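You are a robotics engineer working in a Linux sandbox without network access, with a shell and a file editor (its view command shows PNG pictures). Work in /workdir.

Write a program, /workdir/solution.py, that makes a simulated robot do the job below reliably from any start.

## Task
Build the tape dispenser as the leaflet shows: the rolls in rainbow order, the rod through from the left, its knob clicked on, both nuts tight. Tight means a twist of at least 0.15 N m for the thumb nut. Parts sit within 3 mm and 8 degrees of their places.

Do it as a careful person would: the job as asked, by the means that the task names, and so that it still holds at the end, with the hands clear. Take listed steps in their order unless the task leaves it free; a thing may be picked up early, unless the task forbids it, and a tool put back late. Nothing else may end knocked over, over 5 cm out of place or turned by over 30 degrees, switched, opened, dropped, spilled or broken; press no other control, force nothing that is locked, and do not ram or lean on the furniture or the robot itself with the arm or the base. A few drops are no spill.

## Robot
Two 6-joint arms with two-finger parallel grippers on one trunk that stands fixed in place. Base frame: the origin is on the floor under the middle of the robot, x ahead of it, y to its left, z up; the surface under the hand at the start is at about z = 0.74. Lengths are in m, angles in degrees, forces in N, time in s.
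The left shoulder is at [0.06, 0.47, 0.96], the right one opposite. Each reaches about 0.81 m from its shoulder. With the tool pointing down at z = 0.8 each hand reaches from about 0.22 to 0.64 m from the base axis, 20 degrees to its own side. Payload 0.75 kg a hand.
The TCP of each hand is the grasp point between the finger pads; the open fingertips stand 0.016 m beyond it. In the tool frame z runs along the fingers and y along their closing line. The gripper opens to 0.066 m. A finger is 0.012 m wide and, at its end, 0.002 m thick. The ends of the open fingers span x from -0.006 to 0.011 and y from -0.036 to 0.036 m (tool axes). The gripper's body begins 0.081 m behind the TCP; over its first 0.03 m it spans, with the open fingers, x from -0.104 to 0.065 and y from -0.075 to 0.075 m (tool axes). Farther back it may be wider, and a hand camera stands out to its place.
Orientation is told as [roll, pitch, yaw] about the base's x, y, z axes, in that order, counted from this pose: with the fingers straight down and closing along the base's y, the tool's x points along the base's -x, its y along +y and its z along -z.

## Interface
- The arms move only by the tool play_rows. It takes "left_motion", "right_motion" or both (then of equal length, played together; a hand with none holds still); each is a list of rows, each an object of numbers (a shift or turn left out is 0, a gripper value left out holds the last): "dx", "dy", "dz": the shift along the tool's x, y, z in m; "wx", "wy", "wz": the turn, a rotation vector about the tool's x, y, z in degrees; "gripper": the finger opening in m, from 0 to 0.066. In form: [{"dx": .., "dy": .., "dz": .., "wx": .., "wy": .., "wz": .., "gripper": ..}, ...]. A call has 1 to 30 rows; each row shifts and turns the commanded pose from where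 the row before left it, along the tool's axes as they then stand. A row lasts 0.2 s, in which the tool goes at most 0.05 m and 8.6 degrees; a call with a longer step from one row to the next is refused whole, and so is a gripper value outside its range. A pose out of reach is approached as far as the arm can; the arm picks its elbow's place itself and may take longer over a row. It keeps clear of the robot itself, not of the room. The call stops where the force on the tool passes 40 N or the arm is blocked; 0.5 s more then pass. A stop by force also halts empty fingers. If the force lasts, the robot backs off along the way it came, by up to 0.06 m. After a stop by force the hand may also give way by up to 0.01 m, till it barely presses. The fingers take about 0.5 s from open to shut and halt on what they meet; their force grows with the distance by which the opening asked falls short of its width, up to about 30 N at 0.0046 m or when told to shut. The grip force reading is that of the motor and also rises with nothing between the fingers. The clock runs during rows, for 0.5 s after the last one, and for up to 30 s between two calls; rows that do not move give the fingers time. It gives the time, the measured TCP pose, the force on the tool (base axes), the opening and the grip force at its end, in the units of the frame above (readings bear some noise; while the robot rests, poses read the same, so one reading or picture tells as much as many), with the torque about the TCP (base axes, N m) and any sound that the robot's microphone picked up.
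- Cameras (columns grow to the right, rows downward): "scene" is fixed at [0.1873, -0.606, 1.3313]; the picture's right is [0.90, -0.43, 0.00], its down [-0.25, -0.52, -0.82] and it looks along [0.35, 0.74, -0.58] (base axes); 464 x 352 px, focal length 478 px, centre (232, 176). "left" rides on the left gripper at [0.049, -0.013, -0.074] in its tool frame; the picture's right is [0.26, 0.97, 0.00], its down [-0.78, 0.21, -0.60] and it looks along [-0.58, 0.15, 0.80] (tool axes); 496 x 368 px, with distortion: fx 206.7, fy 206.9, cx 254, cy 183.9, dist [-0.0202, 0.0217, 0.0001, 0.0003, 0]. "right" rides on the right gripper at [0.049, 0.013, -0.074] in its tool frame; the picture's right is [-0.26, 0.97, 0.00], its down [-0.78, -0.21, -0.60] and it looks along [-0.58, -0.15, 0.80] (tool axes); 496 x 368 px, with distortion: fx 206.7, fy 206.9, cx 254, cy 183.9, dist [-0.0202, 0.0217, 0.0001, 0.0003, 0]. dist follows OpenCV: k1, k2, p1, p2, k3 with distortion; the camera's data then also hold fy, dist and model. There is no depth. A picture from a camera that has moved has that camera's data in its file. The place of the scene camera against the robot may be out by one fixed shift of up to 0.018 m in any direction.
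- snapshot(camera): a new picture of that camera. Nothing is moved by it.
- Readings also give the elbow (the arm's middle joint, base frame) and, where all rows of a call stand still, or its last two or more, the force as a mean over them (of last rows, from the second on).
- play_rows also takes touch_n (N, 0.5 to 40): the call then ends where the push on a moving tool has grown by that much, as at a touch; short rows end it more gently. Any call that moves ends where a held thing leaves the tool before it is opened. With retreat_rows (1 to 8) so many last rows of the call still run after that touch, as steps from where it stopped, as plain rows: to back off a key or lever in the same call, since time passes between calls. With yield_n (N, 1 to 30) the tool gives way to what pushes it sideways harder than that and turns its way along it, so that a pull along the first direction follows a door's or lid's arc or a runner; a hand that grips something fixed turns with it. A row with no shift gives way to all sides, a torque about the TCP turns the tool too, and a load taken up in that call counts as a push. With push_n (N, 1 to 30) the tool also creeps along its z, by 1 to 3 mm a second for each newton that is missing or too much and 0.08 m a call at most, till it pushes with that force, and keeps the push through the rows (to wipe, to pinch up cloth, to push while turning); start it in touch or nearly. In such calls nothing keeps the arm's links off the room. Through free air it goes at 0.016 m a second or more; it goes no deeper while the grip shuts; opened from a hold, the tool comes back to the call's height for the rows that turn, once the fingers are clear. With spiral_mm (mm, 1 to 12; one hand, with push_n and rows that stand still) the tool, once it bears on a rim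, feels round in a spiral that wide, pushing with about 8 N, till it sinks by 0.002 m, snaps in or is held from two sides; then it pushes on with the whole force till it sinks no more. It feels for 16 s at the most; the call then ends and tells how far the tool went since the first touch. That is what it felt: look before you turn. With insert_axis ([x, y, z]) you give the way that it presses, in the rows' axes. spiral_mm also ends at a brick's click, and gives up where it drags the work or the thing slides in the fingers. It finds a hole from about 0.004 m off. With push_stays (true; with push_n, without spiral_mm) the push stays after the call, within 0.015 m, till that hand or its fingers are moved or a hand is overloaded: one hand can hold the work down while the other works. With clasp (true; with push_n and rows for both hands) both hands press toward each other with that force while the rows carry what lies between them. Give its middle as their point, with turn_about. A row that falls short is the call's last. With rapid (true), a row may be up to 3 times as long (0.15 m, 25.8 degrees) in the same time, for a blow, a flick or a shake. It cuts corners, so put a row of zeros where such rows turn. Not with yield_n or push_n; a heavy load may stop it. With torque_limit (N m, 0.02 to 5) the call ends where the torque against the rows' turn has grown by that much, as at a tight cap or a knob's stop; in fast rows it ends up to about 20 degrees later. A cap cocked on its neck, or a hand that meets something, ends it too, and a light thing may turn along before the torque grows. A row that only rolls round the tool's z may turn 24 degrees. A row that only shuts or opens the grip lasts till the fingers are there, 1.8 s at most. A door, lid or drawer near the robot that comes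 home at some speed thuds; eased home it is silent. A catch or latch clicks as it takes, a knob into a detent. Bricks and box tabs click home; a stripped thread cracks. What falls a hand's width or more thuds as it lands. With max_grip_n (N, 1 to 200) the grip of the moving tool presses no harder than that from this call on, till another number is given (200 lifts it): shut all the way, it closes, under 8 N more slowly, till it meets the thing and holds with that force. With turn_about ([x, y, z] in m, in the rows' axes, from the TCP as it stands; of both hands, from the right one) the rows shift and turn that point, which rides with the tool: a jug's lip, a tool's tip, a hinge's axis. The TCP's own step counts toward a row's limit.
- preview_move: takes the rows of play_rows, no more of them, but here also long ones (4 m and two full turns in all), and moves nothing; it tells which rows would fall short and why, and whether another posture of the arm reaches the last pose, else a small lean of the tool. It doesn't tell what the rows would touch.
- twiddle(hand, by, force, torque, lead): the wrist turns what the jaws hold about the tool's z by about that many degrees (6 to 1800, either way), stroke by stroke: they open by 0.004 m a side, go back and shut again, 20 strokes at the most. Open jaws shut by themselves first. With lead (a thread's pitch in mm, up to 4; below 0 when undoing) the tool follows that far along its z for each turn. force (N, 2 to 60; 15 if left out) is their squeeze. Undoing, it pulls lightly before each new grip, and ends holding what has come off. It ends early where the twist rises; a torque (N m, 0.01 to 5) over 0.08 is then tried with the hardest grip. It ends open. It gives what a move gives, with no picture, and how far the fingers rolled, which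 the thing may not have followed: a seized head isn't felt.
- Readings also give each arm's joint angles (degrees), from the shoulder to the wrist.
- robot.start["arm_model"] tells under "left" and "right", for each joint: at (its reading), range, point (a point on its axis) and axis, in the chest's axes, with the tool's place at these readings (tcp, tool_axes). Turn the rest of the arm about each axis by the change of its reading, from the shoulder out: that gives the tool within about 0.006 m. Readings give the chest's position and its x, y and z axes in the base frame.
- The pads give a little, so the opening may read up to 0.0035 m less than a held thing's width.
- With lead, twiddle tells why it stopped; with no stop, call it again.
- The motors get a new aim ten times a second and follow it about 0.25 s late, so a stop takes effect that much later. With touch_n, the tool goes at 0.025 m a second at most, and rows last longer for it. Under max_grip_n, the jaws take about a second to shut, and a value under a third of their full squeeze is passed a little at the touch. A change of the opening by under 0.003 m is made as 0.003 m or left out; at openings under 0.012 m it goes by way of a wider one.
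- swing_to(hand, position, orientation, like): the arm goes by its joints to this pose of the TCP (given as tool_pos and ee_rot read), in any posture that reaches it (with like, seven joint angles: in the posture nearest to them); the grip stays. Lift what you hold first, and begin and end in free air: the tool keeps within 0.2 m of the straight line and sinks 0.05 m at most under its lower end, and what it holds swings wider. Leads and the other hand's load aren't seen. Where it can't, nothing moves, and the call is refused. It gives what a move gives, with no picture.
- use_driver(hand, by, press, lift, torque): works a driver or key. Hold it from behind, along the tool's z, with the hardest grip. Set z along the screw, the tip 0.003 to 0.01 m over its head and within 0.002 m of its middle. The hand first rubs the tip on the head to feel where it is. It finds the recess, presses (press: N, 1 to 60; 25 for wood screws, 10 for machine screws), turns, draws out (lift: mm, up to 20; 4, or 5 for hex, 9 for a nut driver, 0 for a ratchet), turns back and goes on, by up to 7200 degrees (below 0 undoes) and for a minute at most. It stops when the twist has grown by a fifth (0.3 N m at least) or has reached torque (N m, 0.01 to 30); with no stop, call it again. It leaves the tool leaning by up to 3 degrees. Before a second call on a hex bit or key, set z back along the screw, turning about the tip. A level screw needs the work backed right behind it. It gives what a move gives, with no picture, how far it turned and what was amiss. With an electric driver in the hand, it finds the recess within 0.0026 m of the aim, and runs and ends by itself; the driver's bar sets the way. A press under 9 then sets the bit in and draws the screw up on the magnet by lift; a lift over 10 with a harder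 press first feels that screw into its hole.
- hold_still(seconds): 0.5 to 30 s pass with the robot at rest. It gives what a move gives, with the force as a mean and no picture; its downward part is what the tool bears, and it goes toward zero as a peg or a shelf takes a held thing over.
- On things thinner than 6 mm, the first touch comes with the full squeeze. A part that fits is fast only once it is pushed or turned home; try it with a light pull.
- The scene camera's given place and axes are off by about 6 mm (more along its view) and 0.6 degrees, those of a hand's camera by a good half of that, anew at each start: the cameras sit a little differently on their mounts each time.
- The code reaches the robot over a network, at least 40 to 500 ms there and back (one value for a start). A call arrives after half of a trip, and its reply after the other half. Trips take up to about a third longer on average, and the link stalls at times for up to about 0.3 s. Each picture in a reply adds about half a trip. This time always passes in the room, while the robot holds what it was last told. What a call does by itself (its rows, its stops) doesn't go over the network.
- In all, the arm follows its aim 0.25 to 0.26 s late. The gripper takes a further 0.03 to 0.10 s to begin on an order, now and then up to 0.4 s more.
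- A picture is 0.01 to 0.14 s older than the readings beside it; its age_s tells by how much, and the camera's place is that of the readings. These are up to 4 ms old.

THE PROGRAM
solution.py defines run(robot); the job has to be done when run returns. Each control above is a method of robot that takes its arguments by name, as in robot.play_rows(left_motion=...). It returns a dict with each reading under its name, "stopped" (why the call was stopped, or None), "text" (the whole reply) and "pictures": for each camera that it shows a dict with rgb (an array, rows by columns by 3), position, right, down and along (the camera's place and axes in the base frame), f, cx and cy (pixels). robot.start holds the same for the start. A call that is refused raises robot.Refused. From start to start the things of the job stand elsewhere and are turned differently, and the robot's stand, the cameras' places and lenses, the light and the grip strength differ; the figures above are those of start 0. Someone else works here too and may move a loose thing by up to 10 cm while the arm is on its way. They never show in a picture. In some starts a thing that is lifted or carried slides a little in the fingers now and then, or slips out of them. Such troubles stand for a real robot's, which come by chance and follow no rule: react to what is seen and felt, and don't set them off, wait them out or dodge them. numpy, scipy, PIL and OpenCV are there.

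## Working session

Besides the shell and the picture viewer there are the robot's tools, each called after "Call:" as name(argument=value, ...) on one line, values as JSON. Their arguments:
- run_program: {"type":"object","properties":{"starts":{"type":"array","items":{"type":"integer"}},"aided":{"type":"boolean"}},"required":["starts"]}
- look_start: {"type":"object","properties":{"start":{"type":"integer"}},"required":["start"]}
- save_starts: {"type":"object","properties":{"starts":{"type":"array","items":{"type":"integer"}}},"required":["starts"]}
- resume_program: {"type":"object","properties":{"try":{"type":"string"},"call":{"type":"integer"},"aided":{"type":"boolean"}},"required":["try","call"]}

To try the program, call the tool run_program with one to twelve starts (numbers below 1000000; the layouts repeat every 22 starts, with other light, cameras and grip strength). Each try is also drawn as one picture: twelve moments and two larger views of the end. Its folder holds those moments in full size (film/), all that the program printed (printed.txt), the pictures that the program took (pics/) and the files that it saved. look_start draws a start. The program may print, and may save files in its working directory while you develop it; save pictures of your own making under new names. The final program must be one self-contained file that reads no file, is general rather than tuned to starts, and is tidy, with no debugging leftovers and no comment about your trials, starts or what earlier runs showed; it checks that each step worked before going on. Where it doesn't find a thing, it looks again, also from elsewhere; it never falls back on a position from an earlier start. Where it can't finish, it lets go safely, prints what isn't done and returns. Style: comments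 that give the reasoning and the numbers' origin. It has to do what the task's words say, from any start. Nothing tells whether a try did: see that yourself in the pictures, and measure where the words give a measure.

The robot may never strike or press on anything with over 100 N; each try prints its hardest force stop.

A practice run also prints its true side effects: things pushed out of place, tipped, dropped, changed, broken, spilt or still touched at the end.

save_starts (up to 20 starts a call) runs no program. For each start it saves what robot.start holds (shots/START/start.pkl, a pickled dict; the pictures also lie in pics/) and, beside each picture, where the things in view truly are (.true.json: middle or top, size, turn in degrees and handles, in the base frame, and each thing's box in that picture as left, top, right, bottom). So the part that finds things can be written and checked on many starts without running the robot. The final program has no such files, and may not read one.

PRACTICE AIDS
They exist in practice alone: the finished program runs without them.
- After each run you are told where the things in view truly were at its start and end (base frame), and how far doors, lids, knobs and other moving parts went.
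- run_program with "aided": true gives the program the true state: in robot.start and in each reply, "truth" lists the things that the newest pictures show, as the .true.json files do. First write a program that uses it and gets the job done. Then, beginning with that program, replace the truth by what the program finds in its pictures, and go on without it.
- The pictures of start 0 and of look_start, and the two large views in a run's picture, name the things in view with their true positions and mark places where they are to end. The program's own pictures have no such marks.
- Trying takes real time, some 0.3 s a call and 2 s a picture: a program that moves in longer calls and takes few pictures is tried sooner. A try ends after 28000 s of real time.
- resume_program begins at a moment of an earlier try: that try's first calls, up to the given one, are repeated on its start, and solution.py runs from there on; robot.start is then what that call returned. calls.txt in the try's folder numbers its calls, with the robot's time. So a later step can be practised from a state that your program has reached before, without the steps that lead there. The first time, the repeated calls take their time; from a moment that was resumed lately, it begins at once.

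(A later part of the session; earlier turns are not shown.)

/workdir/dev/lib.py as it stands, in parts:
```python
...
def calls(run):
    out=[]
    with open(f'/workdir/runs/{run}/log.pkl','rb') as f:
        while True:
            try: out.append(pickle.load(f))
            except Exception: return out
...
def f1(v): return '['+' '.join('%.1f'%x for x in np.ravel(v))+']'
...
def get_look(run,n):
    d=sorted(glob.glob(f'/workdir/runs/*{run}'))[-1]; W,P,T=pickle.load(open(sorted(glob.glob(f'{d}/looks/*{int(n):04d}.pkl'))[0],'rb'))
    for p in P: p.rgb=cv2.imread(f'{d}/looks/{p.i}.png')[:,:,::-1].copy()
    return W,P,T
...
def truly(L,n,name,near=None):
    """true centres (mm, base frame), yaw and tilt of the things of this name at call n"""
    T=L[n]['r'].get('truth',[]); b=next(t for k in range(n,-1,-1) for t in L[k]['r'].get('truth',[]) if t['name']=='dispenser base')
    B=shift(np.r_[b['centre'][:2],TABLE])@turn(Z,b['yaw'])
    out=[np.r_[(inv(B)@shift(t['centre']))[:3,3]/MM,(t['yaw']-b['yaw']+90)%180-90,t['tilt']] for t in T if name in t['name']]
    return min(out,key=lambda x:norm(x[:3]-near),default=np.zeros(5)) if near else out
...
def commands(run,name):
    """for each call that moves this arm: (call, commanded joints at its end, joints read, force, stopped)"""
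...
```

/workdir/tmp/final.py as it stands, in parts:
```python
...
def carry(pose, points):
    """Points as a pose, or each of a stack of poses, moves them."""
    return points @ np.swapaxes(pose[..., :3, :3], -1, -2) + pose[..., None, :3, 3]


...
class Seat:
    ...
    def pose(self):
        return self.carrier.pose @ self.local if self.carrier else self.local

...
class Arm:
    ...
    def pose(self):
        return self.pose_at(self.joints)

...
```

View /workdir/tmp/a.png

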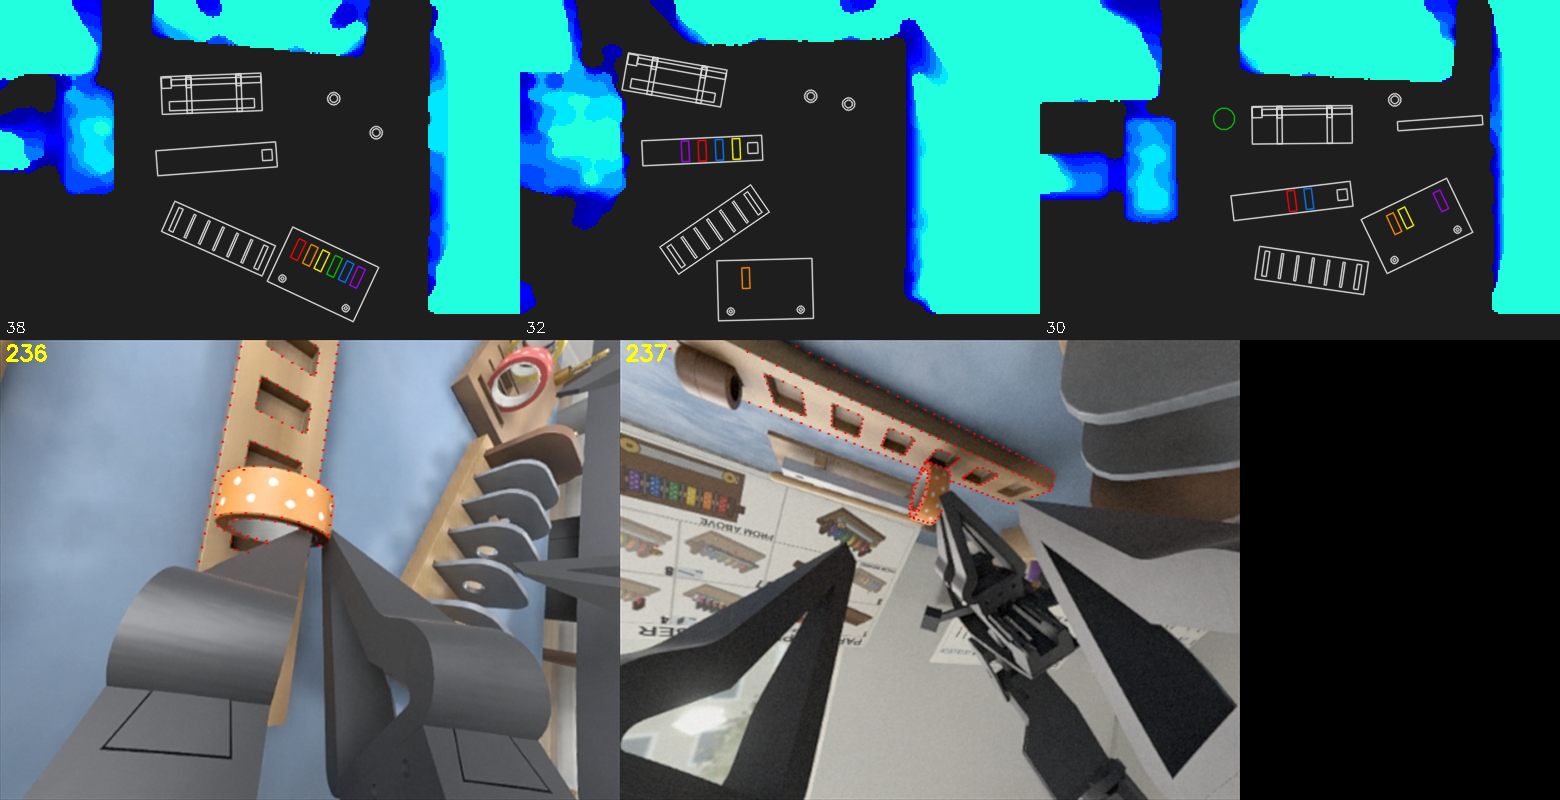

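```bash
cd /workdir && cat > tmp/rod.py <<'E'
import sys; sys.path.insert(0,'/workdir/dev')
from lib import *
def rod_story(run,a,b,every=1):
    L=calls(run); ns=[int(f[-8:-4]) for f in sorted(glob.glob(f'/workdir/runs/{run}/looks/look*.pkl'))]
    for n in [n for n in ns if a<=n<=b][::every]:
        W,P,T=get_look(run,n); rod=W.all('rod')[0]; base=W.all('base')[0]; M=inv(base.pose)@rod.pose
        e=carry(M,np.array([[-.093,0,0],[.101,0,0]]))/MM-(0,24,33); tr=truly(L,n,'dispenser rod') or truly(L,n-1,'dispenser rod')
        pl=sorted({round(x[0]):x for k in(n,n-1) for x in truly(L,k,'divider')+truly(L,k,'end plate')}.values(),key=lambda x:x[0])
        print(n,'head',f1(e[0,1:]),'tip',f1(e[1]),'true',f1(tr[0]-(0,24,33,0,90)) if tr else '','plates z',' '.join('%d:%d'%(x[0],round(x[2])-(36 if abs(x[0])>70 else 32)) for x in pl),'base',f1(np.r_[base.pose[:2,3]/MM,np.degrees(np.arctan2(*base.pose[1::-1,0]))]))
if __name__=='__main__': rod_story(sys.argv[1],*map(int,sys.argv[2:]))
E
python tmp/rod.py 019_start38 925 1060
```

```text
927 head [-2.1 -3.7] tip [-88.7 -1.7 -3.8] true [-189.2 0.1 -5.0 89.0 1.0] plates z -80:0 -49:0 -25:0 0:0 26:0 52:0 80:0 base [292.8 -123.6 -114.4]
934 head [-4.4 -5.5] tip [-84.3 0.2 -3.0] true [-184.6 -2.0 -5.0 -88.0 -1.0] plates z -77:0 -50:0 -50:0 -25:0 0:0 26:0 52:0 81:0 base [290.5 -128.3 -115.0]
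942 head [-1.8 -5.0] tip [-76.3 -2.7 1.0] true [-177.0 -1.7 -3.0 -88.0 -1.0] plates z -79:0 -50:0 -26:0 0:0 25:0 52:0 80:0 base [290.6 -128.3 -115.0]
945 head [-0.5 -0.7] tip [-57.6 -2.7 1.6] true [-158.6 -0.9 -1.0 -90.0 0.0] plates z -81:0 -50:0 -26:0 0:0 25:0 52:0 80:0 base [290.5 -128.3 -114.9]
952 head [-0.3 -3.0] tip [-45.6 -1.9 1.1] true [-146.6 -0.8 -2.0 -89.0 -1.0] plates z -80:0 -50:0 -26:0 0:0 25:0 52:0 80:0 base [290.6 -128.4 -114.9]
955 head [-1.5 -3.1] tip [-31.9 -1.9 1.3] true [-132.2 -0.7 -2.0 -88.0 -1.0] plates z -80:0 -50:0 -26:0 0:0 25:0 52:0 80:0 base [290.4 -128.4 -115.0]
961 head [-1.7 -4.7] tip [-20.2 -1.0 2.4] true [-121.1 -1.0 -3.0 -86.0 -2.0] plates z -80:0 -50:0 -24:0 0:0 25:0 52:0 80:0 base [290.5 -128.2 -115.0]
964 head [-1.6 -2.6] tip [-5.3 -2.4 2.0] true [-106.3 -1.9 -2.0 -88.0 -1.0] plates z -80:0 -50:0 -24:0 0:0 25:0 52:0 80:0 base [290.4 -128.2 -114.9]
971 head [-2.2 -5.0] tip [2.6 -1.2 3.7] true [-97.3 0.1 -2.0 -85.0 -2.0] plates z -79:0 -51:0 -24:1 2:0 25:0 51:0 80:0 base [290.0 -129.5 -115.1]
977 head [-1.3 -3.8] tip [4.2 -0.2 2.5] true [-96.4 0.6 -2.0 -86.0 -2.0] plates z -80:0 -53:0 -27:0 2:0 26:0 51:0 80:0 base [289.8 -129.6 -115.1]
985 head [-2.1 -3.3] tip [5.0 -0.9 2.2] true [-95.1 0.1 -2.0 -87.0 -1.0] plates z -79:0 -52:0 -25:0 2:0 26:0 51:0 80:0 base [289.9 -129.8 -115.2]
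988 head [-1.7 -2.8] tip [19.2 -2.1 2.4] true [-81.7 -0.3 -1.0 -88.0 -1.0] plates z -79:0 -52:0 -24:0 1:0 26:0 51:0 80:0 base [289.9 -129.7 -115.2]
993 head [-1.3 -2.4] tip [31.1 -1.3 2.1] true [-70.0 0.7 -1.0 -88.0 -1.0] plates z -79:0 -52:0 -24:0 1:0 27:0 51:0 80:0 base [289.8 -129.7 -115.3]
996 head [-0.8 -1.9] tip [44.9 -0.5 1.0] true [-55.7 0.8 -1.0 -88.0 -1.0] plates z -79:0 -52:0 -24:0 2:0 27:1 52:0 80:0 base [289.9 -129.7 -115.2]
1000 head [0.3 -2.8] tip [52.9 1.1 -1.5] true [-47.2 1.4 0.0 -85.0 -3.0] plates z -79:0 -51:0 -24:1 2:2 28:4 54:0 80:0 base [289.4 -131.8 -115.5]
1008 head [0.2 -3.6] tip [53.0 1.3 -1.7] true [-48.0 1.5 1.0 -83.0 -3.0] plates z -79:0 -50:0 -24:2 2:3 28:5 53:0 80:0 base [288.8 -133.8 -115.6]
1016 head [-0.5 -3.4] tip [52.8 1.1 0.3] true [-48.0 1.5 1.0 -83.0 -3.0] plates z -79:0 -51:0 -23:2 2:4 28:5 54:0 80:0 base [287.9 -136.2 -116.0]
1019 head [-2.7 -2.5] tip [45.1 -1.9 1.4] true [-55.7 -1.1 0.0 -85.0 -3.0] plates z -80:0 -52:0 -27:1 -1:2 23:3 53:0 80:0 base [287.8 -136.1 -115.9]
1026 head [0.4 -2.8] tip [52.9 0.3 -1.1] true [-47.6 0.6 0.0 -85.0 -3.0] plates z -79:0 -51:0 -24:2 2:3 29:4 53:0 80:0 base [287.5 -137.9 -116.2]
1031 head [-0.5 -2.7] tip [53.0 1.0 -0.6] true [-47.2 2.0 1.0 -84.0 -3.0] plates z -79:0 -49:0 -24:2 2:3 28:5 54:0 80:0 base [287.0 -139.1 -116.2]
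1039 head [-0.7 -4.4] tip [52.8 1.0 -3.5] true [-47.6 0.6 1.0 -83.0 -4.0] plates z -79:0 -50:1 -24:3 2:5 30:7 54:0 79:0 base [286.3 -140.4 -116.5]
1042 head [-0.2 -3.7] tip [45.2 -0.5 -2.6] true [-56.1 -0.2 0.0 -85.0 -3.0] plates z -79:0 -52:0 -27:2 -1:3 24:4 53:0 79:0 base [286.3 -140.4 -116.5]
1049 head [-0.2 -2.9] tip [52.9 0.9 -1.6] true [-47.2 2.0 1.0 -85.0 -3.0] plates z -79:0 -49:0 -24:2 2:3 28:5 54:0 80:0 base [285.9 -141.9 -116.7]
1057 head [-1.7 -3.4] tip [53.2 0.5 -1.2] true [-47.6 -1.1 1.0 -83.0 -4.0] plates z -80:0 -50:1 -24:2 1:4 2:4 29:6 53:0 79:0 base [285.2 -143.5 -116.8]
```

```bash
cd /workdir && for s in 23 26 27 37 39 40; do echo == $s; awk '/fetch knob.*to base/{f=1} /fetch bar/{f=0} f' runs/019_start$s/out.txt | grep 'feed\|gone\|squeeze\|heard' | sed 's/  */ /g' | sed -E 's/(squeeze [0-9]+ \[[^]]*\]).*/\1/; s/aim \[[^]]*\]//; s/(gone \[[^]]*\]).*/\1/; s/#[0-9]+ //' | tr '\n' ';' | cut -c1-900; echo; done
```

```text
== 23
feed 0  start [1.0 -0.1 -0.1];gone [-8.2 0.3 -1.7];squeeze 3 [100.9 2.6 -1.7];squeeze 5 [100.5 3.2 -0.2];squeeze 7 [100.3 2.8 -0.3];squeeze 9 [100.3 2.9 -1.0]; play_rows {'heard': 'snap'};squeeze 11 [99.3 2.3 -0.8];

== 26
feed 0  start [1.3 -0.1 0.3];gone [-3.9 -1.4 -1.9];feed 1  start [0.1 0.7 0.2];gone [-4.0 -0.4 -2.0];feed 2  start [-0.7 0.5 0.4];gone [-4.9 -0.3 -1.2];feed 3  start [1.1 0.3 -0.0];gone [-3.5 -0.4 -2.5];squeeze 3 [107.0 1.3 -5.6];squeeze 5 [106.0 1.8 -5.1];squeeze 7 [101.7 1.2 -6.5];squeeze 9 [98.4 1.2 -7.0];squeeze 11 [98.1 1.0 -5.6]; play_rows {'heard': 'snap'};squeeze 13 [97.0 0.6 -3.1];

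== 27
feed 0  start [-2.4 -0.4 1.4];gone [-9.0 -1.0 -0.0];squeeze 3 [101.4 -1.2 -2.2];squeeze 5 [100.6 -1.0 -1.9];squeeze 7 [100.3 -1.6 -1.2]; play_rows {'heard': 'snap'};squeeze 9 [98.2 -1.6 0.7];

== 37
feed 0  start [0.2 -0.5 0.2];gone [-10.0 1.2 0.1];squeeze 3 [100.2 3.4 -2.8];squeeze 5 [100.2 2.5 -2.9];squeeze 7 [100.4 1.6 -3.9];squeeze 9 [98.7 1.3 -7.0]; play_rows {'heard': 'snap'};squeeze 11 [96.9 0.0 -6.8];

== 39
feed 0  start [-1.6 -0.2 0.5];gone [-9.1 -0.4 -0.2];squeeze 3 [103.7 1.6 -4.0];squeeze 5 [99.9 1.0 -2.6]; play_rows {'heard': 'snap'};squeeze 7 [98.8 0.9 -1.6];

== 40
feed 0  start [0.4 0.4 -0.7];gone [-6.7 1.3 -1.4];squeeze 3 [101.3 -1.6 -6.9];squeeze 5 [100.5 -0.9 -7.9];squeeze 7 [100.1 -1.5 -8.7]; play_rows {'heard': 'snap'};squeeze 9 [98.3 -1.7 -8.9];
```

```bash
cd /workdir && for s in 23 26 27 37 39 40; do echo == $s; awk '/fetch rod.*to base/{f=1} /fetch knob/{f=0} f' runs/019_start$s/out.txt | grep 'fetch\|gone' | sed 's/  */ /g' | sed -E 's/gone (\[[^]]*\]).*/\1/; s/#[0-9]+ //; s/to base.*//' | tr '\n' ' ' | cut -c1-500; echo;  awk '/fetch bar/{f=1} /fetch nut/{f=0} f' runs/019_start$s/out.txt | grep 'fetch\|gone\|rests' | sed 's/  */ /g' | sed -E 's/gone (\[[^]]*\]).*/\1/; s/#[0-9]+ //; s/to base.*//' | tr '\n' ' ' | cut -c1-500; echo; done
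```

```text
== 23
fetch rod left 1.8 lean 28  [11.9 -1.2 -0.2] [11.4 -1.1 -1.0] [12.4 -0.9 -1.1] [12.6 -1.1 -0.4] [12.3 -0.4 -0.3] [10.2 -0.7 0.2] [8.7 0.6 -1.5] [10.5 -0.3 0.1] 

fetch bar left 4.7 lean 40  [-0.7 -0.8 -8.8] [-1.0 0.4 -8.8] rests bar [0.2 0.4 -0.1 1.6 -0.1 0.5] 

== 26
fetch rod left 2.7 lean 36  [7.2 0.6 0.9] [9.8 1.4 -1.1] [11.4 1.1 -3.3] [10.5 0.8 -4.4] [9.7 1.8 -5.0] [10.0 1.3 -3.3] [9.4 4.2 -7.0] [8.6 1.0 -3.4] [10.5 1.3 -3.7] [7.1 2.6 -1.8] [9.7 3.0 -4.1] [8.9 2.5 -3.8] [7.8 0.8 -2.3] [8.8 0.8 -1.8] [8.5 -0.2 -0.7] [9.1 2.2 -3.9] [8.9 0.1 0.2] [10.6 1.3 -4.8] [7.5 0.5 -1.6] [10.8 0.9 -2.2] 

fetch bar left 7.2 lean 42  [-0.5 0.1 -12.1] [0.2 1.1 -3.0] [0.2 0.8 -6.8] rests bar [-0.7 -0.5 0.3 0.1 -0.0 -0.0] 

== 27
fetch rod left 2.0 lean 23  [14.4 -1.3 3.6] [14.4 -0.7 4.0] [14.9 -1.0 3.0] [15.0 -0.4 4.4] [13.4 -0.6 4.0] [13.8 -0.4 3.4] [12.8 0.3 -1.3] 

fetch bar left 2.0 lean 10  [1.5 0.5 -2.8] [0.2 -0.7 -8.8] [-1.3 0.6 -9.0] rests bar [0.8 0.7 0.6 -0.8 -0.4 -0.1] 

== 37
fetch rod left 3.2 lean 36  [13.4 0.8 0.5] [12.5 -1.2 1.8] [13.5 -0.4 3.5] [13.3 -0.1 3.9] [12.6 -1.8 4.5] [12.3 -0.5 4.7] [12.2 0.7 -2.3] 

fetch bar left 10.6 lean 42 to None [420.0 -90.0 746.0] rests bar [1.0 2.2 0.4 -0.7 -0.1 1.4] fetch bar right 0.2 lean 1  [0.6 -0.3 -9.0] [0.1 -0.4 -8.4] rests bar [0.1 -0.0 0.4 0.5 -0.0 0.0] 

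== 39
fetch rod left 1.8 lean 22  [4.4 0.4 2.1] [11.9 1.4 3.4] [12.5 1.3 5.4] [12.3 1.3 4.9] [13.5 1.0 5.9] [13.1 0.7 4.7] [13.1 -0.1 1.5] [12.2 0.1 -3.0] 

fetch bar left 1.0 lean 1  [-0.8 1.1 -11.1] [-0.7 0.4 -10.3] rests bar [-0.3 -0.1 0.0 0.1 0.2 -0.0] 

== 40
fetch rod left 2.4 lean 22  [13.7 -0.4 -0.5] [13.2 0.3 -1.1] [13.7 1.3 -2.2] [12.7 -0.6 -0.7] [13.7 0.7 -3.3] [13.1 -0.7 -0.9] [12.4 0.3 -1.6] 

fetch bar left 4.1 lean 20  [-0.9 0.1 -3.9] [0.5 -1.0 -12.2] [-1.1 -0.0 -12.1] rests bar [-0.0 -0.1 0.3 0.6 0.1 0.4] 
```

```bash
cd /workdir && R=019 W=150 ./p 30 497 525 | grep -v STATE; python - <<'E'
import sys; sys.path.insert(0,'dev')
from lib import *
A,O=commands('019_start30','left')
for n,c,q,f,s,rows,t in O:
    if 505<n<524: print(n,rows,'cmd',c,'read',q,f1(f))
E
```

```text
#498 see lr base 0.77/164 d0.4,0.0 > d0.4,0.0 | end pla 0.77/52 d0.7,0.6 > d0.7,0.6
#498 plate [-0.0 0.5 1.3 0.1 0.3 -0.0]
#503 see lr base 0.74/194 d0.1,0.1 > d0.1,0.1 | end pla 0.68/71 d0.4,0.5 > d0.4,0.5 | violet 0.88/34 d0.7,0.2
#503 rests end plate [-0.0 -0.2 -0.4 -0.1 0.4 -0.2]
#503 fetch rod left 5.8 lean 35 to base [-4.0 24.0 33.0]
#505 see l rest 0.68/115 d1.4,0.1 | rod 0.87/103 d2.1,0.2
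#509 grip rod [-0.7 0.1 -0.6 0.2 0.2 -0.2] width 20.7 of 22
#515 see lr base 0.83/253 d0.5,0.0 | rod 0.79/75 d1.5,0.4 > d1.5,0.4
#518 see lr base 0.82/256 d0.1,0.0 | rod 0.79/85 d0.9,0.2 > d3.7,0.5
 #519 REACH the arm can't take that pose from this postu
#522 feed 0 aim [0.0 0.0 0.0] start [22.2 -31.5 75.6]
#525 LOW base 0.27/241 [0.5 0.9 -0.0 0.0 -0.0 -3.3]
#525 LOW base 0.27/0 [0.5 0.9 -0.0 0.0 -0.0 -3.3]
Looking again: the base is not seen where it was expected
506 6 cmd [ 29.81  55.34  58.13  30.00  35.59 -86.11] read [ 29.93  55.75  58.13  30.02  35.79 -86.20] [6.0 -3.7 4.9]
507 7 cmd [ 29.45  58.81  54.29  30.51  35.96 -86.92] read [ 29.56  59.24  55.32  30.74  35.58 -87.49] [-24.3 11.2 4.4]
508 3 cmd [ 29.45  58.01  54.83  30.96  34.86 -87.34] read [ 29.56  59.27  55.29  30.50  35.34 -87.24] [-17.4 9.6 2.1]
509 1 cmd [ 29.45  58.01  54.83  30.96  34.86 -87.34] read [ 29.50  59.33  55.17  31.14  34.85 -87.71] [8.3 -5.2 -0.3]
510 14 cmd [ 29.99  47.25  57.79  27.52  40.20 -82.90] read [ 29.72  50.13  58.11  27.90  39.95 -83.38] [18.7 -9.8 -7.3]
512 27 cmd [ 63.70  28.13 114.65  -3.87   5.29   3.22] read [ 63.62  28.32 114.55  -4.06   5.63   3.54] [2.2 -4.0 5.5]
516 5 cmd [ 63.82  29.70 110.42  -5.36   7.96   4.92] read [ 63.66  29.91 111.46  -5.16   7.45   4.57] [-4.6 14.7 3.5]
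519 6 cmd [ 65.95  28.55 110.88 -44.36   5.64  43.72] read [ 65.95  29.98 111.19 -44.37   5.85  43.77] [-0.2 2.2 2.4]
520 5 cmd [  73.34   28.38  110.89 -122.19   23.24  118.87] read [  73.19   30.10  111.16 -123.20   22.83  119.76] [0.4 1.8 2.4]
521 6 cmd [ 75.94  28.60 111.70 -95.25  23.48  94.39] read [ 75.94  30.04 112.02 -95.19  23.47  94.44] [5.2 -7.3 -2.0]
522 3 cmd [ 75.99  28.59 111.72 -94.91  23.57  94.14] read [ 75.99  30.03 112.03 -94.85  23.55  94.19] [5.0 -7.9 -1.5]
523 7 cmd [ 76.43  26.36 114.33 -97.36  24.23  97.06] read [ 76.51  28.41 115.12 -98.21  24.12  97.22] [5.5 -13.8 -7.2]
```

```bash
cd /workdir && cp -r src tmp/src_019 && wc -l src/* && cat src/00_head.py src/20_arm.py
```

```text
   116 src/00_head.py
   232 src/10_shapes.py
   133 src/15_kinds.py
   100 src/20_arm.py
   354 src/30_vision.py
   275 src/40_plan.py
   302 src/45_find.py
   105 src/47_station.py
   143 src/50_motion.py
   199 src/55_handle.py
   377 src/60_job.py
  2336 total
"""Build the paper tape dispenser of the leaflet.

Lengths are in m and angles in degrees, except inside 6-vectors ("twists": a shift, then a
rotation vector in radians). Shapes are drawn in mm. Poses are 4x4 matrices, often stacked.
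"""
import itertools
from contextlib import suppress
from functools import cached_property

import cv2
import numpy as np
from scipy.linalg import block_diag
from scipy.ndimage import gaussian_filter1d
from scipy.optimize import linear_sum_assignment
from scipy.sparse import csgraph, csr_matrix
from scipy.spatial import ConvexHull, KDTree
from scipy.spatial.transform import Rotation

cv2.setNumThreads(1)

MM = 0.001
DEG = np.pi / 180
TABLE = 0.74
X, Y, Z = np.eye(3)
EYE = np.eye(4)
TOOL_DOWN = np.diag([-1.0, 1.0, -1.0, 1.0])


class Trouble(Exception):
    """A step did not work out; the message says what was seen or felt."""


# ---------------------------------------------------------------------------- poses

def screw(twist):
    """The pose, or stack of poses, that a twist stands for."""
    twist = np.asarray(twist, float)
    pose = np.tile(EYE, twist.shape[:-1] + (1, 1))
    turned = Rotation.from_rotvec(twist[..., 3:].reshape(-1, 3)).as_matrix()
    pose[..., :3, :3] = turned.reshape(twist.shape[:-1] + (3, 3))
    pose[..., :3, 3] = twist[..., :3]
    return pose


def twist_of(pose):
    return np.r_[pose[:3, 3], Rotation.from_matrix(pose[:3, :3]).as_rotvec()]


def turn(axis, degrees):
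    x, y, z = axis
    cross = np.array([(0, -z, y, 0), (z, 0, -x, 0), (-y, x, 0, 0), (0, 0, 0, 0)])
    angle = np.radians(np.asarray(degrees, float))[..., None, None]
    return EYE + np.sin(angle) * cross + (1 - np.cos(angle)) * (cross @ cross)


def shift(offset):
    offset = np.asarray(offset, float)
    pose = np.tile(EYE, offset.shape[:-1] + (1, 1))
    pose[..., :3, 3] = offset
    return pose


def mm(x=0.0, y=0.0, z=0.0):
    return shift(np.stack(np.broadcast_arrays(x, y, z), -1) * MM)


def inv(pose):
    return np.linalg.inv(pose)


def carry(pose, points):
    """Points as a pose, or each of a stack of poses, moves them."""
    return points @ np.swapaxes(pose[..., :3, :3], -1, -2) + pose[..., None, :3, 3]


def norm(vectors):
    return np.linalg.norm(vectors, axis=-1)


def unit(vectors):
    return vectors / np.maximum(norm(vectors), 1e-12)[..., None]


def dot(a, b):
    return np.einsum("...i,...i->...", a, b)


def angle_between(a, b):
    """The angle of the turn that leads from pose a to pose b."""
    trace = np.einsum("...ij,...ij->...", a[..., :3, :3], b[..., :3, :3])
    return np.degrees(np.arccos(np.clip((trace - 1) / 2, -1, 1)))


def adjoint(pose):
    """Maps a small twist in a pose's own axes to the same motion in the outer frame."""
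    out = block_diag(pose[:3, :3], pose[:3, :3])
    out[:3, 3:] = np.cross(pose[:3, 3], pose[:3, :3].T).T
    return out


def spread(millimetres, degrees):
    """Standard deviations of a twist; each argument is one number or three."""
    return np.r_[np.ones(3) * millimetres * MM, np.ones(3) * degrees * DEG]


def combine(*stacks):
    """All products that take one pose from each stack."""
    out = EYE[None]
    for stack in stacks:
        out = (out[:, None] @ np.reshape(stack, (1, -1, 4, 4))).reshape(-1, 4, 4)
    return out


def blend(a, b, shares):
    """Poses on the straight way from pose a to pose b."""
    return a @ screw(np.multiply.outer(shares, twist_of(inv(a) @ b)))
# ---------------------------------------------------------------------------- kinematics

# Link lengths and the upper arm's crank, as robot.start["arm_model"] gives them.
UPPER_ARM, CRANK, LOWER_ARM, HAND = 0.30585, 11.227, 0.3, 0.1998


class Arm:
    """One arm: its kinematics, its latest readings, and how the real arm differs from them.

    The readings are off by a fixed amount in each joint (offsets) and in the arm's footing (root),
    and the camera sits a little off its mount. All three are estimated from the pictures.
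    "Read" poses are in the robot's own terms; all others are where things really are.
    """

    def __init__(self, name, start):
        model = start["arm_model"][name]
        self.name = name
        self.side = -1 if name == "left" else 1
        self.shoulder = np.add(model["point"][1], start["chest position"])
        self.palm = palm_shape(self.side)
        self.offsets, self.root = np.zeros(6), EYE
        self.update(start)
        self.read_mount = inv(self.read_pose) @ camera_pose(start["pictures"][name])
        self.mount = self.read_mount
        self.command, self.in_step = self.read_pose, False  # the commanded pose, and whether it is known exactly
        self.trim = np.zeros(6)

    def update(self, reply):
        self.read_pose = shift(reply[self.name + "_tool_pos"])
        turned = Rotation.from_euler("xyz", reply[self.name + "_ee_rot"], degrees=True)
        self.read_pose[:3, :3] = turned.as_matrix() @ TOOL_DOWN[:3, :3]
        self.joints = self.inverse(self.read_pose)
        self.width = reply[self.name + "_width"]
        self.force = np.array(reply[self.name + "_force"])

    def links(self, joints):
        """Read poses of the wrist's centre (z along the forearm) and of the tool."""
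        q = np.moveaxis(joints, -1, 0)
        wrist = (shift(self.shoulder) @ turn(Z, self.side * q[0]) @ turn(Y, q[1] + CRANK) @ shift(UPPER_ARM * Z)
                 @ turn(Y, q[2] - CRANK) @ shift(LOWER_ARM * Z) @ turn(Z, self.side * q[3]))
        return wrist, wrist @ turn(Y, q[4]) @ turn(Z, self.side * q[5]) @ shift(HAND * Z)

    def forward(self, joints):
        return self.links(joints)[1]

    def reach(self, wrists):
        """The first three joints for read places of the wrist, elbow up. Out of reach, the arm is straight."""
        wrists = wrists - self.shoulder
        cosine = (dot(wrists, wrists) - UPPER_ARM ** 2 - LOWER_ARM ** 2) / (2 * UPPER_ARM * LOWER_ARM)
        bend = np.arccos(np.clip(cosine, -1, 1))
        lean = (np.arctan2(norm(wrists[..., :2]), wrists[..., 2])
                - np.arctan2(LOWER_ARM * np.sin(bend), UPPER_ARM + LOWER_ARM * np.cos(bend)))
        swing = np.arctan2(wrists[..., 1], wrists[..., 0])
        return self.side * np.degrees(swing), np.degrees(lean) - CRANK, np.degrees(bend) + CRANK

    def inverse(self, read_pose):
        """Joints for a read pose of the tool, with the wrist bent forward."""
        waist, shoulder, elbow = self.reach(read_pose[..., :3, 3] - HAND * read_pose[..., :3, 2])
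        rest = turn(Y, -shoulder - elbow) @ turn(Z, -self.side * waist) @ read_pose
        return np.stack([waist, shoulder, elbow,
                         self.side * np.degrees(np.arctan2(rest[..., 1, 2], rest[..., 0, 2])),
                         np.degrees(np.arccos(np.clip(rest[..., 2, 2], -1, 1))),
                         self.side * np.degrees(np.arctan2(rest[..., 2, 1], -rest[..., 2, 0]))], -1)

    def levers(self, joints, point=EYE):
        """How a point on the tool moves (m a radian) with each joint."""
        places = (self.forward(joints + 0.01 * np.eye(7, 6)) @ point)[:, :3, 3]
        return (places[:6] - places[6]) / (0.01 * DEG)

    def lag(self, joints):
        """How far the commands must lead the joints to bear the arm's weight, and beyond that to overcome friction.

        Both grow with the lever that the hand has on a joint. The numbers are fitted to commands and readings.
        """
        lever = -self.levers(joints)[:, 2]
        sag = self.trim + np.array([0, 0.3, -0.03, 0.03, -0.1, -0.05]) - lever * (0, 3.45, 0.95, 1.8, 1.6, 0)
        return sag, np.array([0.14, 0.25, 0.4, 0.13, 0.22, 0.15]) + np.abs(lever) * (0, 1.95, 0, 0.9, 1, 0)

    def pose_at(self, joints):
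        return self.root @ self.forward(joints + self.offsets)

    def joints_for(self, pose):
        return self.inverse(inv(self.root) @ pose) - self.offsets

    @property
    def pose(self):
        return self.pose_at(self.joints)

    def solids(self, joints, width):
        """(shape, pose) of the fingers, the hand's body and the forearm."""
        wrist, tool = (self.root @ link for link in self.links(joints + self.offsets))
        fingers = [(FINGERS[side], tool @ mm(y=side * width / 2 / MM)) for side in (-1, 1)]
        return fingers + [(self.palm, tool), (FOREARM, wrist)]


def camera_pose(picture):
    pose = shift(picture["position"])
    axes = np.array([picture["right"], picture["down"], picture["along"]]).T
    pose[:3, :3] = Rotation.from_matrix(axes).as_matrix()
    return pose
```

```bash
cd /workdir && cat src/50_motion.py
```

```text
# ---------------------------------------------------------------------------- motion

# A joint that is made to move at all stops about this far from where it should.
SCATTER = np.array([0.04, 0.2, 0.12, 0.07, 0.08, 0.1])
BLOCKED = 18.0  # N upward; friction alone reads half of this
EMPTY = 0.3 * MM  # shut jaws read less than this
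STIFFNESS = np.array([2.2, 3.0, 3.5, 1.7, 1.7, 0.5])  # N m for each degree that a command leads its joint
LONGEST_ROW = spread(48, 8.4)[[0, 3]]


class Rig:
    """Moves the arms to where they are really meant to be, in spite of their friction and sag."""

    def __init__(self, robot):
        self.robot = robot
        self.world = World(robot.start)
        self.arms = self.world.arms
        self.sounds = ""

    def call(self, name, **arguments):
        reply = getattr(self.robot, name)(**arguments)
        for arm in self.arms:
            arm.update(reply)
        self.sounds += str(reply.get("heard") or "")
        return reply

    def swing(self, arm, joints):
        """Go by the robot's own planner. Rows count from the commanded pose, which is known from here on."""
        command = arm.forward(joints + arm.lag(joints)[0])
        turned = Rotation.from_matrix((command @ TOOL_DOWN)[:3, :3]).as_euler("xyz", degrees=True)
        with suppress(self.robot.Refused):
            reply = self.call("swing_to", hand=arm.name, position=command[:3, 3].tolist(), orientation=turned.tolist(),
                              like=np.insert(joints, 2, 0).tolist())
            arm.command, arm.in_step = command, not reply["stopped"]

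    def snapshot(self, arm):
        picture = Picture(self.robot.snapshot(camera=arm.name)["pictures"][arm.name], arm, self.arms)
        trace_picture(self, picture)
        return picture

    def play(self, commands, width=None, **options):
        """Send joint commands, one a row, to one arm or both."""
        count = max(len(joints) for joints in commands.values())
        poses = np.stack([np.r_[[arm.command], arm.forward(joints[np.minimum(np.arange(count), len(joints) - 1)])]
                          for arm, joints in commands.items()], 1)
        steps = []
        for moves in inv(poses[:-1]) @ poses[1:]:
            parts = int(max((norm(twist_of(move).reshape(2, 3)) / LONGEST_ROW).max() for move in moves)) + 1
            stops = np.stack([blend(EYE, move, np.linspace(0, 1, parts + 1)) for move in moves], 1)
            steps.extend(inv(stops[:-1]) @ stops[1:])
        for first in range(0, len(steps), 30):
            motions = {}
            for k, arm in enumerate(commands):
                rows = motions[arm.name + "_motion"] = []
                for step in steps[first:first + 30]:
                    numbers = (twist_of(step[k]) / spread(1000, 1)).round(8).tolist()
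                    rows.append(dict(zip(("dx", "dy", "dz", "wx", "wy", "wz"), numbers)))
                    arm.command = arm.command @ step[k]
                if width is not None:
                    rows[0]["gripper"] = float(width)
            reply = self.call("play_rows", **motions, **options)
            if reply["stopped"] or "out of reach" in reply["text"]:
                for arm in commands:
                    arm.command, arm.in_step = arm.forward(arm.joints + arm.lag(arm.joints)[0]), False
                break
        for arm in self.arms:
            thing = self.world.load(arm)
            if thing and arm.width < EMPTY:
                self.world.forget(thing)
                raise Trouble(f"the {thing.name} has left the fingers")
        return reply

    def lead(self, arm, path):
        """Commands that make the joints follow a path: each is pulled ahead the way it has to go."""
        sag, friction = arm.lag(arm.joints)
        pull = np.clip((arm.inverse(arm.command) - arm.joints - sag) / friction, -0.5, 0.5)
        commands, passed = [], arm.joints
        for joints in path:
            going = np.abs(joints - passed) > 0.015
            pull = np.where(going, np.sign(joints - passed), pull)
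            passed = np.where(going, joints, passed)
            sag, friction = arm.lag(joints)
            commands.append(joints + sag + pull * friction)
        return np.array(commands)

    def follow(self, arm, path, free=False, **options):
        """Follow joints that are a row apart. What a move through free air falls short trims the sag."""
        before = arm.joints
        reply = self.play({arm: self.lead(arm, path)}, **options)
        if free and arm.in_step:
            arm.trim = arm.trim + 0.12 * np.clip(path[-1] - arm.joints, -0.4, 0.4) * (np.abs(path[-1] - before) > 0.5)
        return reply

    def pace(self, arm, path, speed):
        """Joints a row apart along a dense path, at up to this speed (mm a second) and easing out."""
        poses = arm.forward(path)
        lengths = np.maximum(norm(np.diff(poses[:, :3, 3], axis=0)) / MM, 4.5 * angle_between(poses[:-1], poses[1:]))
        lengths = np.r_[0, np.cumsum(lengths + 1e-6)]
        shares = np.linspace(0, 1, int(1.25 * lengths[-1] / (0.2 * speed)) + 3)[1:]
        marks = lengths[-1] * np.r_[0.6 * shares + 0.4 * np.sin(shares * np.pi / 2) ** 2, 1]
        return np.stack([np.interp(marks, lengths, joint) for joint in path.T], -1)

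    def go(self, arm, path, speed, **options):
        return self.follow(arm, self.pace(arm, path, speed), **options)

    def glide(self, arm, stops, speed, **options):
        """Go straight to a tool pose, or from each of a stack of them to the next."""
        stops = [arm.pose, *np.reshape(stops, (-1, 4, 4))]
        poses = np.vstack([blend(a, b, np.linspace(0, 1, 30)) for a, b in zip(stops, stops[1:])])
        return self.go(arm, arm.joints_for(poses), speed, **options)

    def press(self, forces, poses=None):
        """Let hands bear on what they hold with these forces; they are to stay where they are, or in the given poses."""
        commands = {}
        for arm, force in forces.items():
            joints = arm.joints_for(poses[arm]) if poses else arm.joints
            sag, friction = arm.lag(joints)
            lead = arm.levers(joints, TIPS) @ force / STIFFNESS
            commands[arm] = np.linspace(arm.inverse(arm.command), joints + sag + lead + np.clip(lead, -friction, friction), 5)[1:]
        return self.play(commands)

    def grip(self, arm, width, **options):
        return self.call("play_rows", **{arm.name + "_motion": [{"gripper": float(width)}]}, **options)

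    def settle(self, arm, goal, frame, limits, rounds=4):
        """Bring a frame that rides on the tool within limits (a twist in its axes) of where the goal puts it.

        Each joint that is moved adds its scatter, so only those are moved that pay their way.
        """
        choices = np.array(list(itertools.product((0, 1), repeat=6)))[1:]
        for _ in range(rounds):
            back = inv(arm.pose @ frame)
            miss = twist_of(back @ goal @ frame) / limits
            if np.abs(miss).max() < 1:
                return True
            if arm.force[2] > BLOCKED:
                break
            slopes = np.array([twist_of(back @ pose @ frame) for pose in arm.pose_at(arm.joints + 0.01 * np.eye(6))])
            slopes = slopes.T / 0.01 / limits[:, None] * choices[:, None]
            steps = np.linalg.pinv(slopes) @ miss
            expected = norm(dot(slopes, steps[:, None]) - miss) ** 2 + ((slopes * SCATTER) ** 2).sum((1, 2))
            self.follow(arm, arm.joints + np.outer((0.5, 1, 1), steps[expected.argmin()]))
        return False
```

```bash
cd /workdir && cat src/55_handle.py
```

```text
# ---------------------------------------------------------------------------- looking, taking and putting

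# Where the left hand looks from, 0.18 m up; the right one mirrors it. Each is x, y, the lean away
# from the shoulder, the lean sideways and the roll. The varied wrist postures tell the joints' errors apart.
SURVEY = [(0.55, 0.1, 20, 0, -135), (0.4, 0.1, 40, 0, -135), (0.3, 0.1, -15, 0, -45), (0.3, 0.3, 20, -25, -45),
          (0.4, 0.3, -15, -25, 0), (0.5, 0.3, -15, 25, 90), (0.5, 0.4, 0, 0, 90), (0.55, 0.0, 40, 0, 135),
          (0.55, 0.2, 20, 25, 135), (0.4, 0.2, 40, 25, 135)]


def raised(tool, millimetres):
    """A tool pose raised without the jaws brushing against what lies between them."""
    return shift((Z - tool[2, 1] * tool[:3, 1]) / max(1 - tool[2, 1] ** 2, 0.6) * millimetres * MM) @ tool


def above(tool):
    """A tool pose raised till the fingertips clear everything of the kit."""
    return mm(z=max(15, 58 - ((tool @ TIPS)[2, 3] - TABLE) / MM)) @ raised(tool, 20)


class Worker(Rig):
    """What is done alike for all parts."""

    def __init__(self, robot):
        super().__init__(robot)
        self.planner = Planner(self.world)
        self.surveys = 0

    def travel(self, arm, goal, ask=True):
        """Go round everything to a tool pose; the other arm is asked to make way if it is free."""
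        rival = self.planner.other(arm)
        for attempt in range(8):
            path = self.planner.route(arm, goal)
            crowded = self.planner.room(arm, arm.joints_for(goal[None]), arm.width, self.world.things,
                                        rival.solids(rival.joints, rival.width)).min() < 1
            if (path is None or crowded) and ask and not self.world.load(rival):
                if self.planner.route(rival, rival.pose_at(PARK)) is None:
                    self.park(arm, ask=False)
                self.park(rival, ask=False)
                path = self.planner.route(arm, goal)
            if path is None:
                raise Trouble(f"the {arm.name} hand finds no clear way")
            if not self.go(arm, path, 50 if attempt else 100 if self.world.load(arm) else 150, free=True)["stopped"]:
                if not arm.in_step:
                    self.swing(arm, path[-1])
                return
            if arm.joints[2] > 48:  # only a stretched arm mistakes its friction for a collision
                break
        raise Trouble(f"the {arm.name} arm is stopped on its way")

    def park(self, arm, ask=True):
        if np.abs(arm.joints - PARK).max() > 4:
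            self.travel(arm, arm.pose_at(PARK), ask)

    def survey(self):
        """Look over the table with the free hands, each time from a little elsewhere, and take stock."""
        left, pictures = self.arms[0], []
        for arm in self.arms:
            if not self.surveys:
                self.swing(arm, PARK)
            self.park(arm)
        for arm in itertools.filterfalse(self.world.load, self.arms):
            self.grip(arm, WIDE)
            for x, y, lean, side, roll in SURVEY:
                bearing = np.degrees(np.arctan2(y - left.shoulder[1], x - left.shoulder[0]))
                tool = (shift((x, y - 0.015 * (self.surveys % 3), TABLE + 0.18)) @ turn(Z, bearing) @ turn(Y, -lean)
                        @ turn(X, side) @ TOOL_DOWN @ turn(Z, roll * (1 - 0.3 * (self.surveys % 2))))
                self.go(arm, np.linspace(arm.joints, left.inverse(tool), 60), 170, free=True)
                pictures.append(self.snapshot(arm))
            self.go(arm, np.linspace(arm.joints, PARK, 60), 170, free=True)
        if not self.world.things:
            self.world.tie(pictures)
        Search(self.world, pictures).take_stock()
        self.surveys += 1

    def look(self, arms, *things):
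        """Measure where some things are, with the cameras as they stand."""
        things, pictures = [thing for thing in things if thing], [self.snapshot(arm) for arm in arms]
        for thing in things:
            if Search(self.world, pictures).track(thing) is False:
                raise Trouble(f"the {thing.name} is not seen where it was expected")
        trace_look(self, pictures, things)

    def watch(self, arm, targets, tools, across):
        """Bring the other hand to where it sees the target points, clear of this one here and in the given poses.

        Returns the hands whose cameras can be used.
        """
        observer = self.planner.other(arm)
        if self.world.load(observer):
            return [arm]
        rival = [solid for joints in (arm.joints, *map(arm.joints_for, tools)) for solid in arm.solids(joints, arm.width)]
        own = unit(targets.mean(0) - (arm.pose @ arm.mount)[:3, 3])
        for view in self.planner.viewpoints(observer, targets, rival, own, across)[:5]:
            path = self.planner.route(observer, view)
            if path is not None and not self.go(observer, path, 150, free=True)["stopped"]:
                return self.arms
        self.park(observer, ask=False)
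        return [arm]

    def take(self, arm, thing, tool, width):
        """Close a hand on a thing, with a look from just above it first."""
        grasp = inv(thing.pose) @ tool
        self.travel(arm, above(tool))
        for _ in range(3):
            self.look([arm], thing.parent, thing)
            tools, planned = combine(thing.pose, SYMMETRY[thing.kind], grasp), tool
            tool = tools[angle_between(tools, tool).argmin()]
            if norm(tool[:3, 3] - planned[:3, 3]) < 6 * MM:
                break
            self.glide(arm, above(tool), 60)
        self.descend(arm, thing, tool, width)
        self.close(arm, thing, tool, width)

    def descend(self, arm, thing, tool, width):
        """Bring the jaws round a thing; they are lined up just before they pass its top."""
        top = carry(thing.pose, thing.shape.hulls[0].corners)[:, 2].max()
        gate = raised(tool, np.clip((top - (tool @ TIPS)[2, 3]) / MM + 8, 8, 20))
        self.glide(arm, gate, 60, width=width + PLAY)
        self.settle(arm, gate, TIPS, spread((2, 1.5, 3), 2))
        self.glide(arm, tool, 30)
        self.settle(arm, tool, TIPS, spread((1.2, 0.8, 1.2), 1.2))

    def close(self, arm, thing, tool, width):
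        # The jaws draw the thing to their middle and square it up; along them it stays as it lay.
        miss = twist_of(inv(arm.pose @ TIPS) @ tool @ TIPS)
        self.grip(arm, 0, max_grip_n=12 if thing.kind == "roll" and width > 30 * MM else 200)  # more makes a roll oval
        trace("   grip", thing.name, f1(miss / spread(1, 1)), "width %.1f of %.0f" % (arm.width / MM, width / MM))
        if not max(width - 5 * MM, EMPTY) < arm.width < width + 3 * MM:
            self.let_go(arm, width + PLAY)
            raise Trouble(f"the jaws did not close on the {thing.name} as they should")
        local = TIPS @ screw(miss * (1, 0, 1, 0, 1, 0)) @ inv(tool @ TIPS) @ thing.pose
        if abs(local[1, 0]) > 0.9:
            local = TIPS @ screw(np.r_[0, 0, 0, np.cross(local[:3, 0] / local[1, 0], Y)]) @ inv(TIPS) @ local
        self.world.set(thing, arm.pose @ local, ANYHOW / 50, arm)

    def let_go(self, arm, width):
        """Open just enough to be free, rise, and only then open wide."""
        self.grip(arm, width)
        self.glide(arm, [raised(arm.pose, 20), above(arm.pose)], 50)
        self.grip(arm, WIDE)

    def release(self, thing, seat, eyes):
        """Let go of a thing in its seat, and see where it has come to rest."""
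        arm = thing.parent
        self.world.set(thing, seat.pose, ANYHOW / 50, seat.carrier)
        self.let_go(arm, arm.width + 6 * MM)
        neighbours = [other for other in self.world.all("roll") if 0 < norm(other.pose[:3, 3] - thing.pose[:3, 3]) < 30 * MM]
        self.look(eyes, seat.carrier, thing, *neighbours)
        trace("   rests", thing.name, f1(tw(inv(seat.pose) @ thing.pose)))

    def present(self, thing, seat, offset, spots, across=0 * X):
        """Carry a thing to an offset from its seat, and see some spots there from two sides. Returns the hands that see."""
        arm = thing.parent
        cost, _, turned = self.planner.setting(thing, [seat])
        if cost >= UNABLE:
            raise Trouble(f"the {thing.name} cannot be put in place as it is held")
        self.world.set(thing, thing.pose @ turned, ANYHOW / 50, arm)
        self.travel(arm, seat.pose @ offset @ inv(thing.local))
        onward = blend(arm.pose, seat.pose @ inv(thing.local), (0.5, 1))
        eyes = self.watch(arm, carry(seat.pose, np.array(spots) * MM), onward, seat.pose[:3, :3] @ across)
        self.look(eyes, seat.carrier, thing)
        return eyes

    def move(self, thing, stops, speed=40.0):
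        self.glide(thing.parent, stops @ inv(thing.local), speed)

    def line_up(self, thing, pose, point, limits):
        self.settle(thing.parent, pose @ inv(thing.local), thing.local @ point, limits)

    def feed(self, thing, seat, before, way, point, limits, eyes, yields=False, tries=12):
        """Bring a point of a held thing from a pose before an opening a way (mm) into it; both count from the seat.

        A move scatters by about as much as the parts have play, and the forces are lost in the arm's
        friction. So it tries gently, tells from the way gone whether it is in, and else backs off and
        tries again. yields says that the carrier or the grip may give instead, which only a look shows.
        """
        ahead, aim = unit(way), EYE

        def gone():
            return (inv(seat.pose) @ thing.pose @ point - before @ point)[:3, 3] / MM

        for attempt in range(tries):
            # A short run-up has the joints' friction acting the way it will in the push.
            self.move(thing, seat.pose @ shift(np.outer((-5 * MM, 0)[attempt == 0:], ahead)) @ aim @ before)
            if attempt % 3 == 0:
                self.look(eyes, seat.carrier, thing)
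            if norm(gone()) > 9:
                break
            self.line_up(thing, seat.pose @ aim @ before, point, limits)
            trace("   feed", attempt, "aim", f1(aim[:3, 3] / MM), "start", f1(gone()))
            self.move(thing, shift(seat.pose[:3, :3] @ (way - gone() @ ahead * ahead) * MM) @ thing.pose, 12)
            if yields:
                self.look(eyes, seat.carrier, thing)
            trace("      gone", f1(gone()), f1(thing.parent.force))
            if (way - gone()) @ ahead < 3.3 and skew(thing.kind, thing.pose, seat.pose @ before) < 8:
                return True
            # The pictures may be out by as much as the play, too, so later tries spread round the aim.
            aim = shift(np.cross(ahead, np.cross(self.world.random.normal(size=3) * limits[:3], ahead)) * min(attempt / 3, 1.5))
        return False
```

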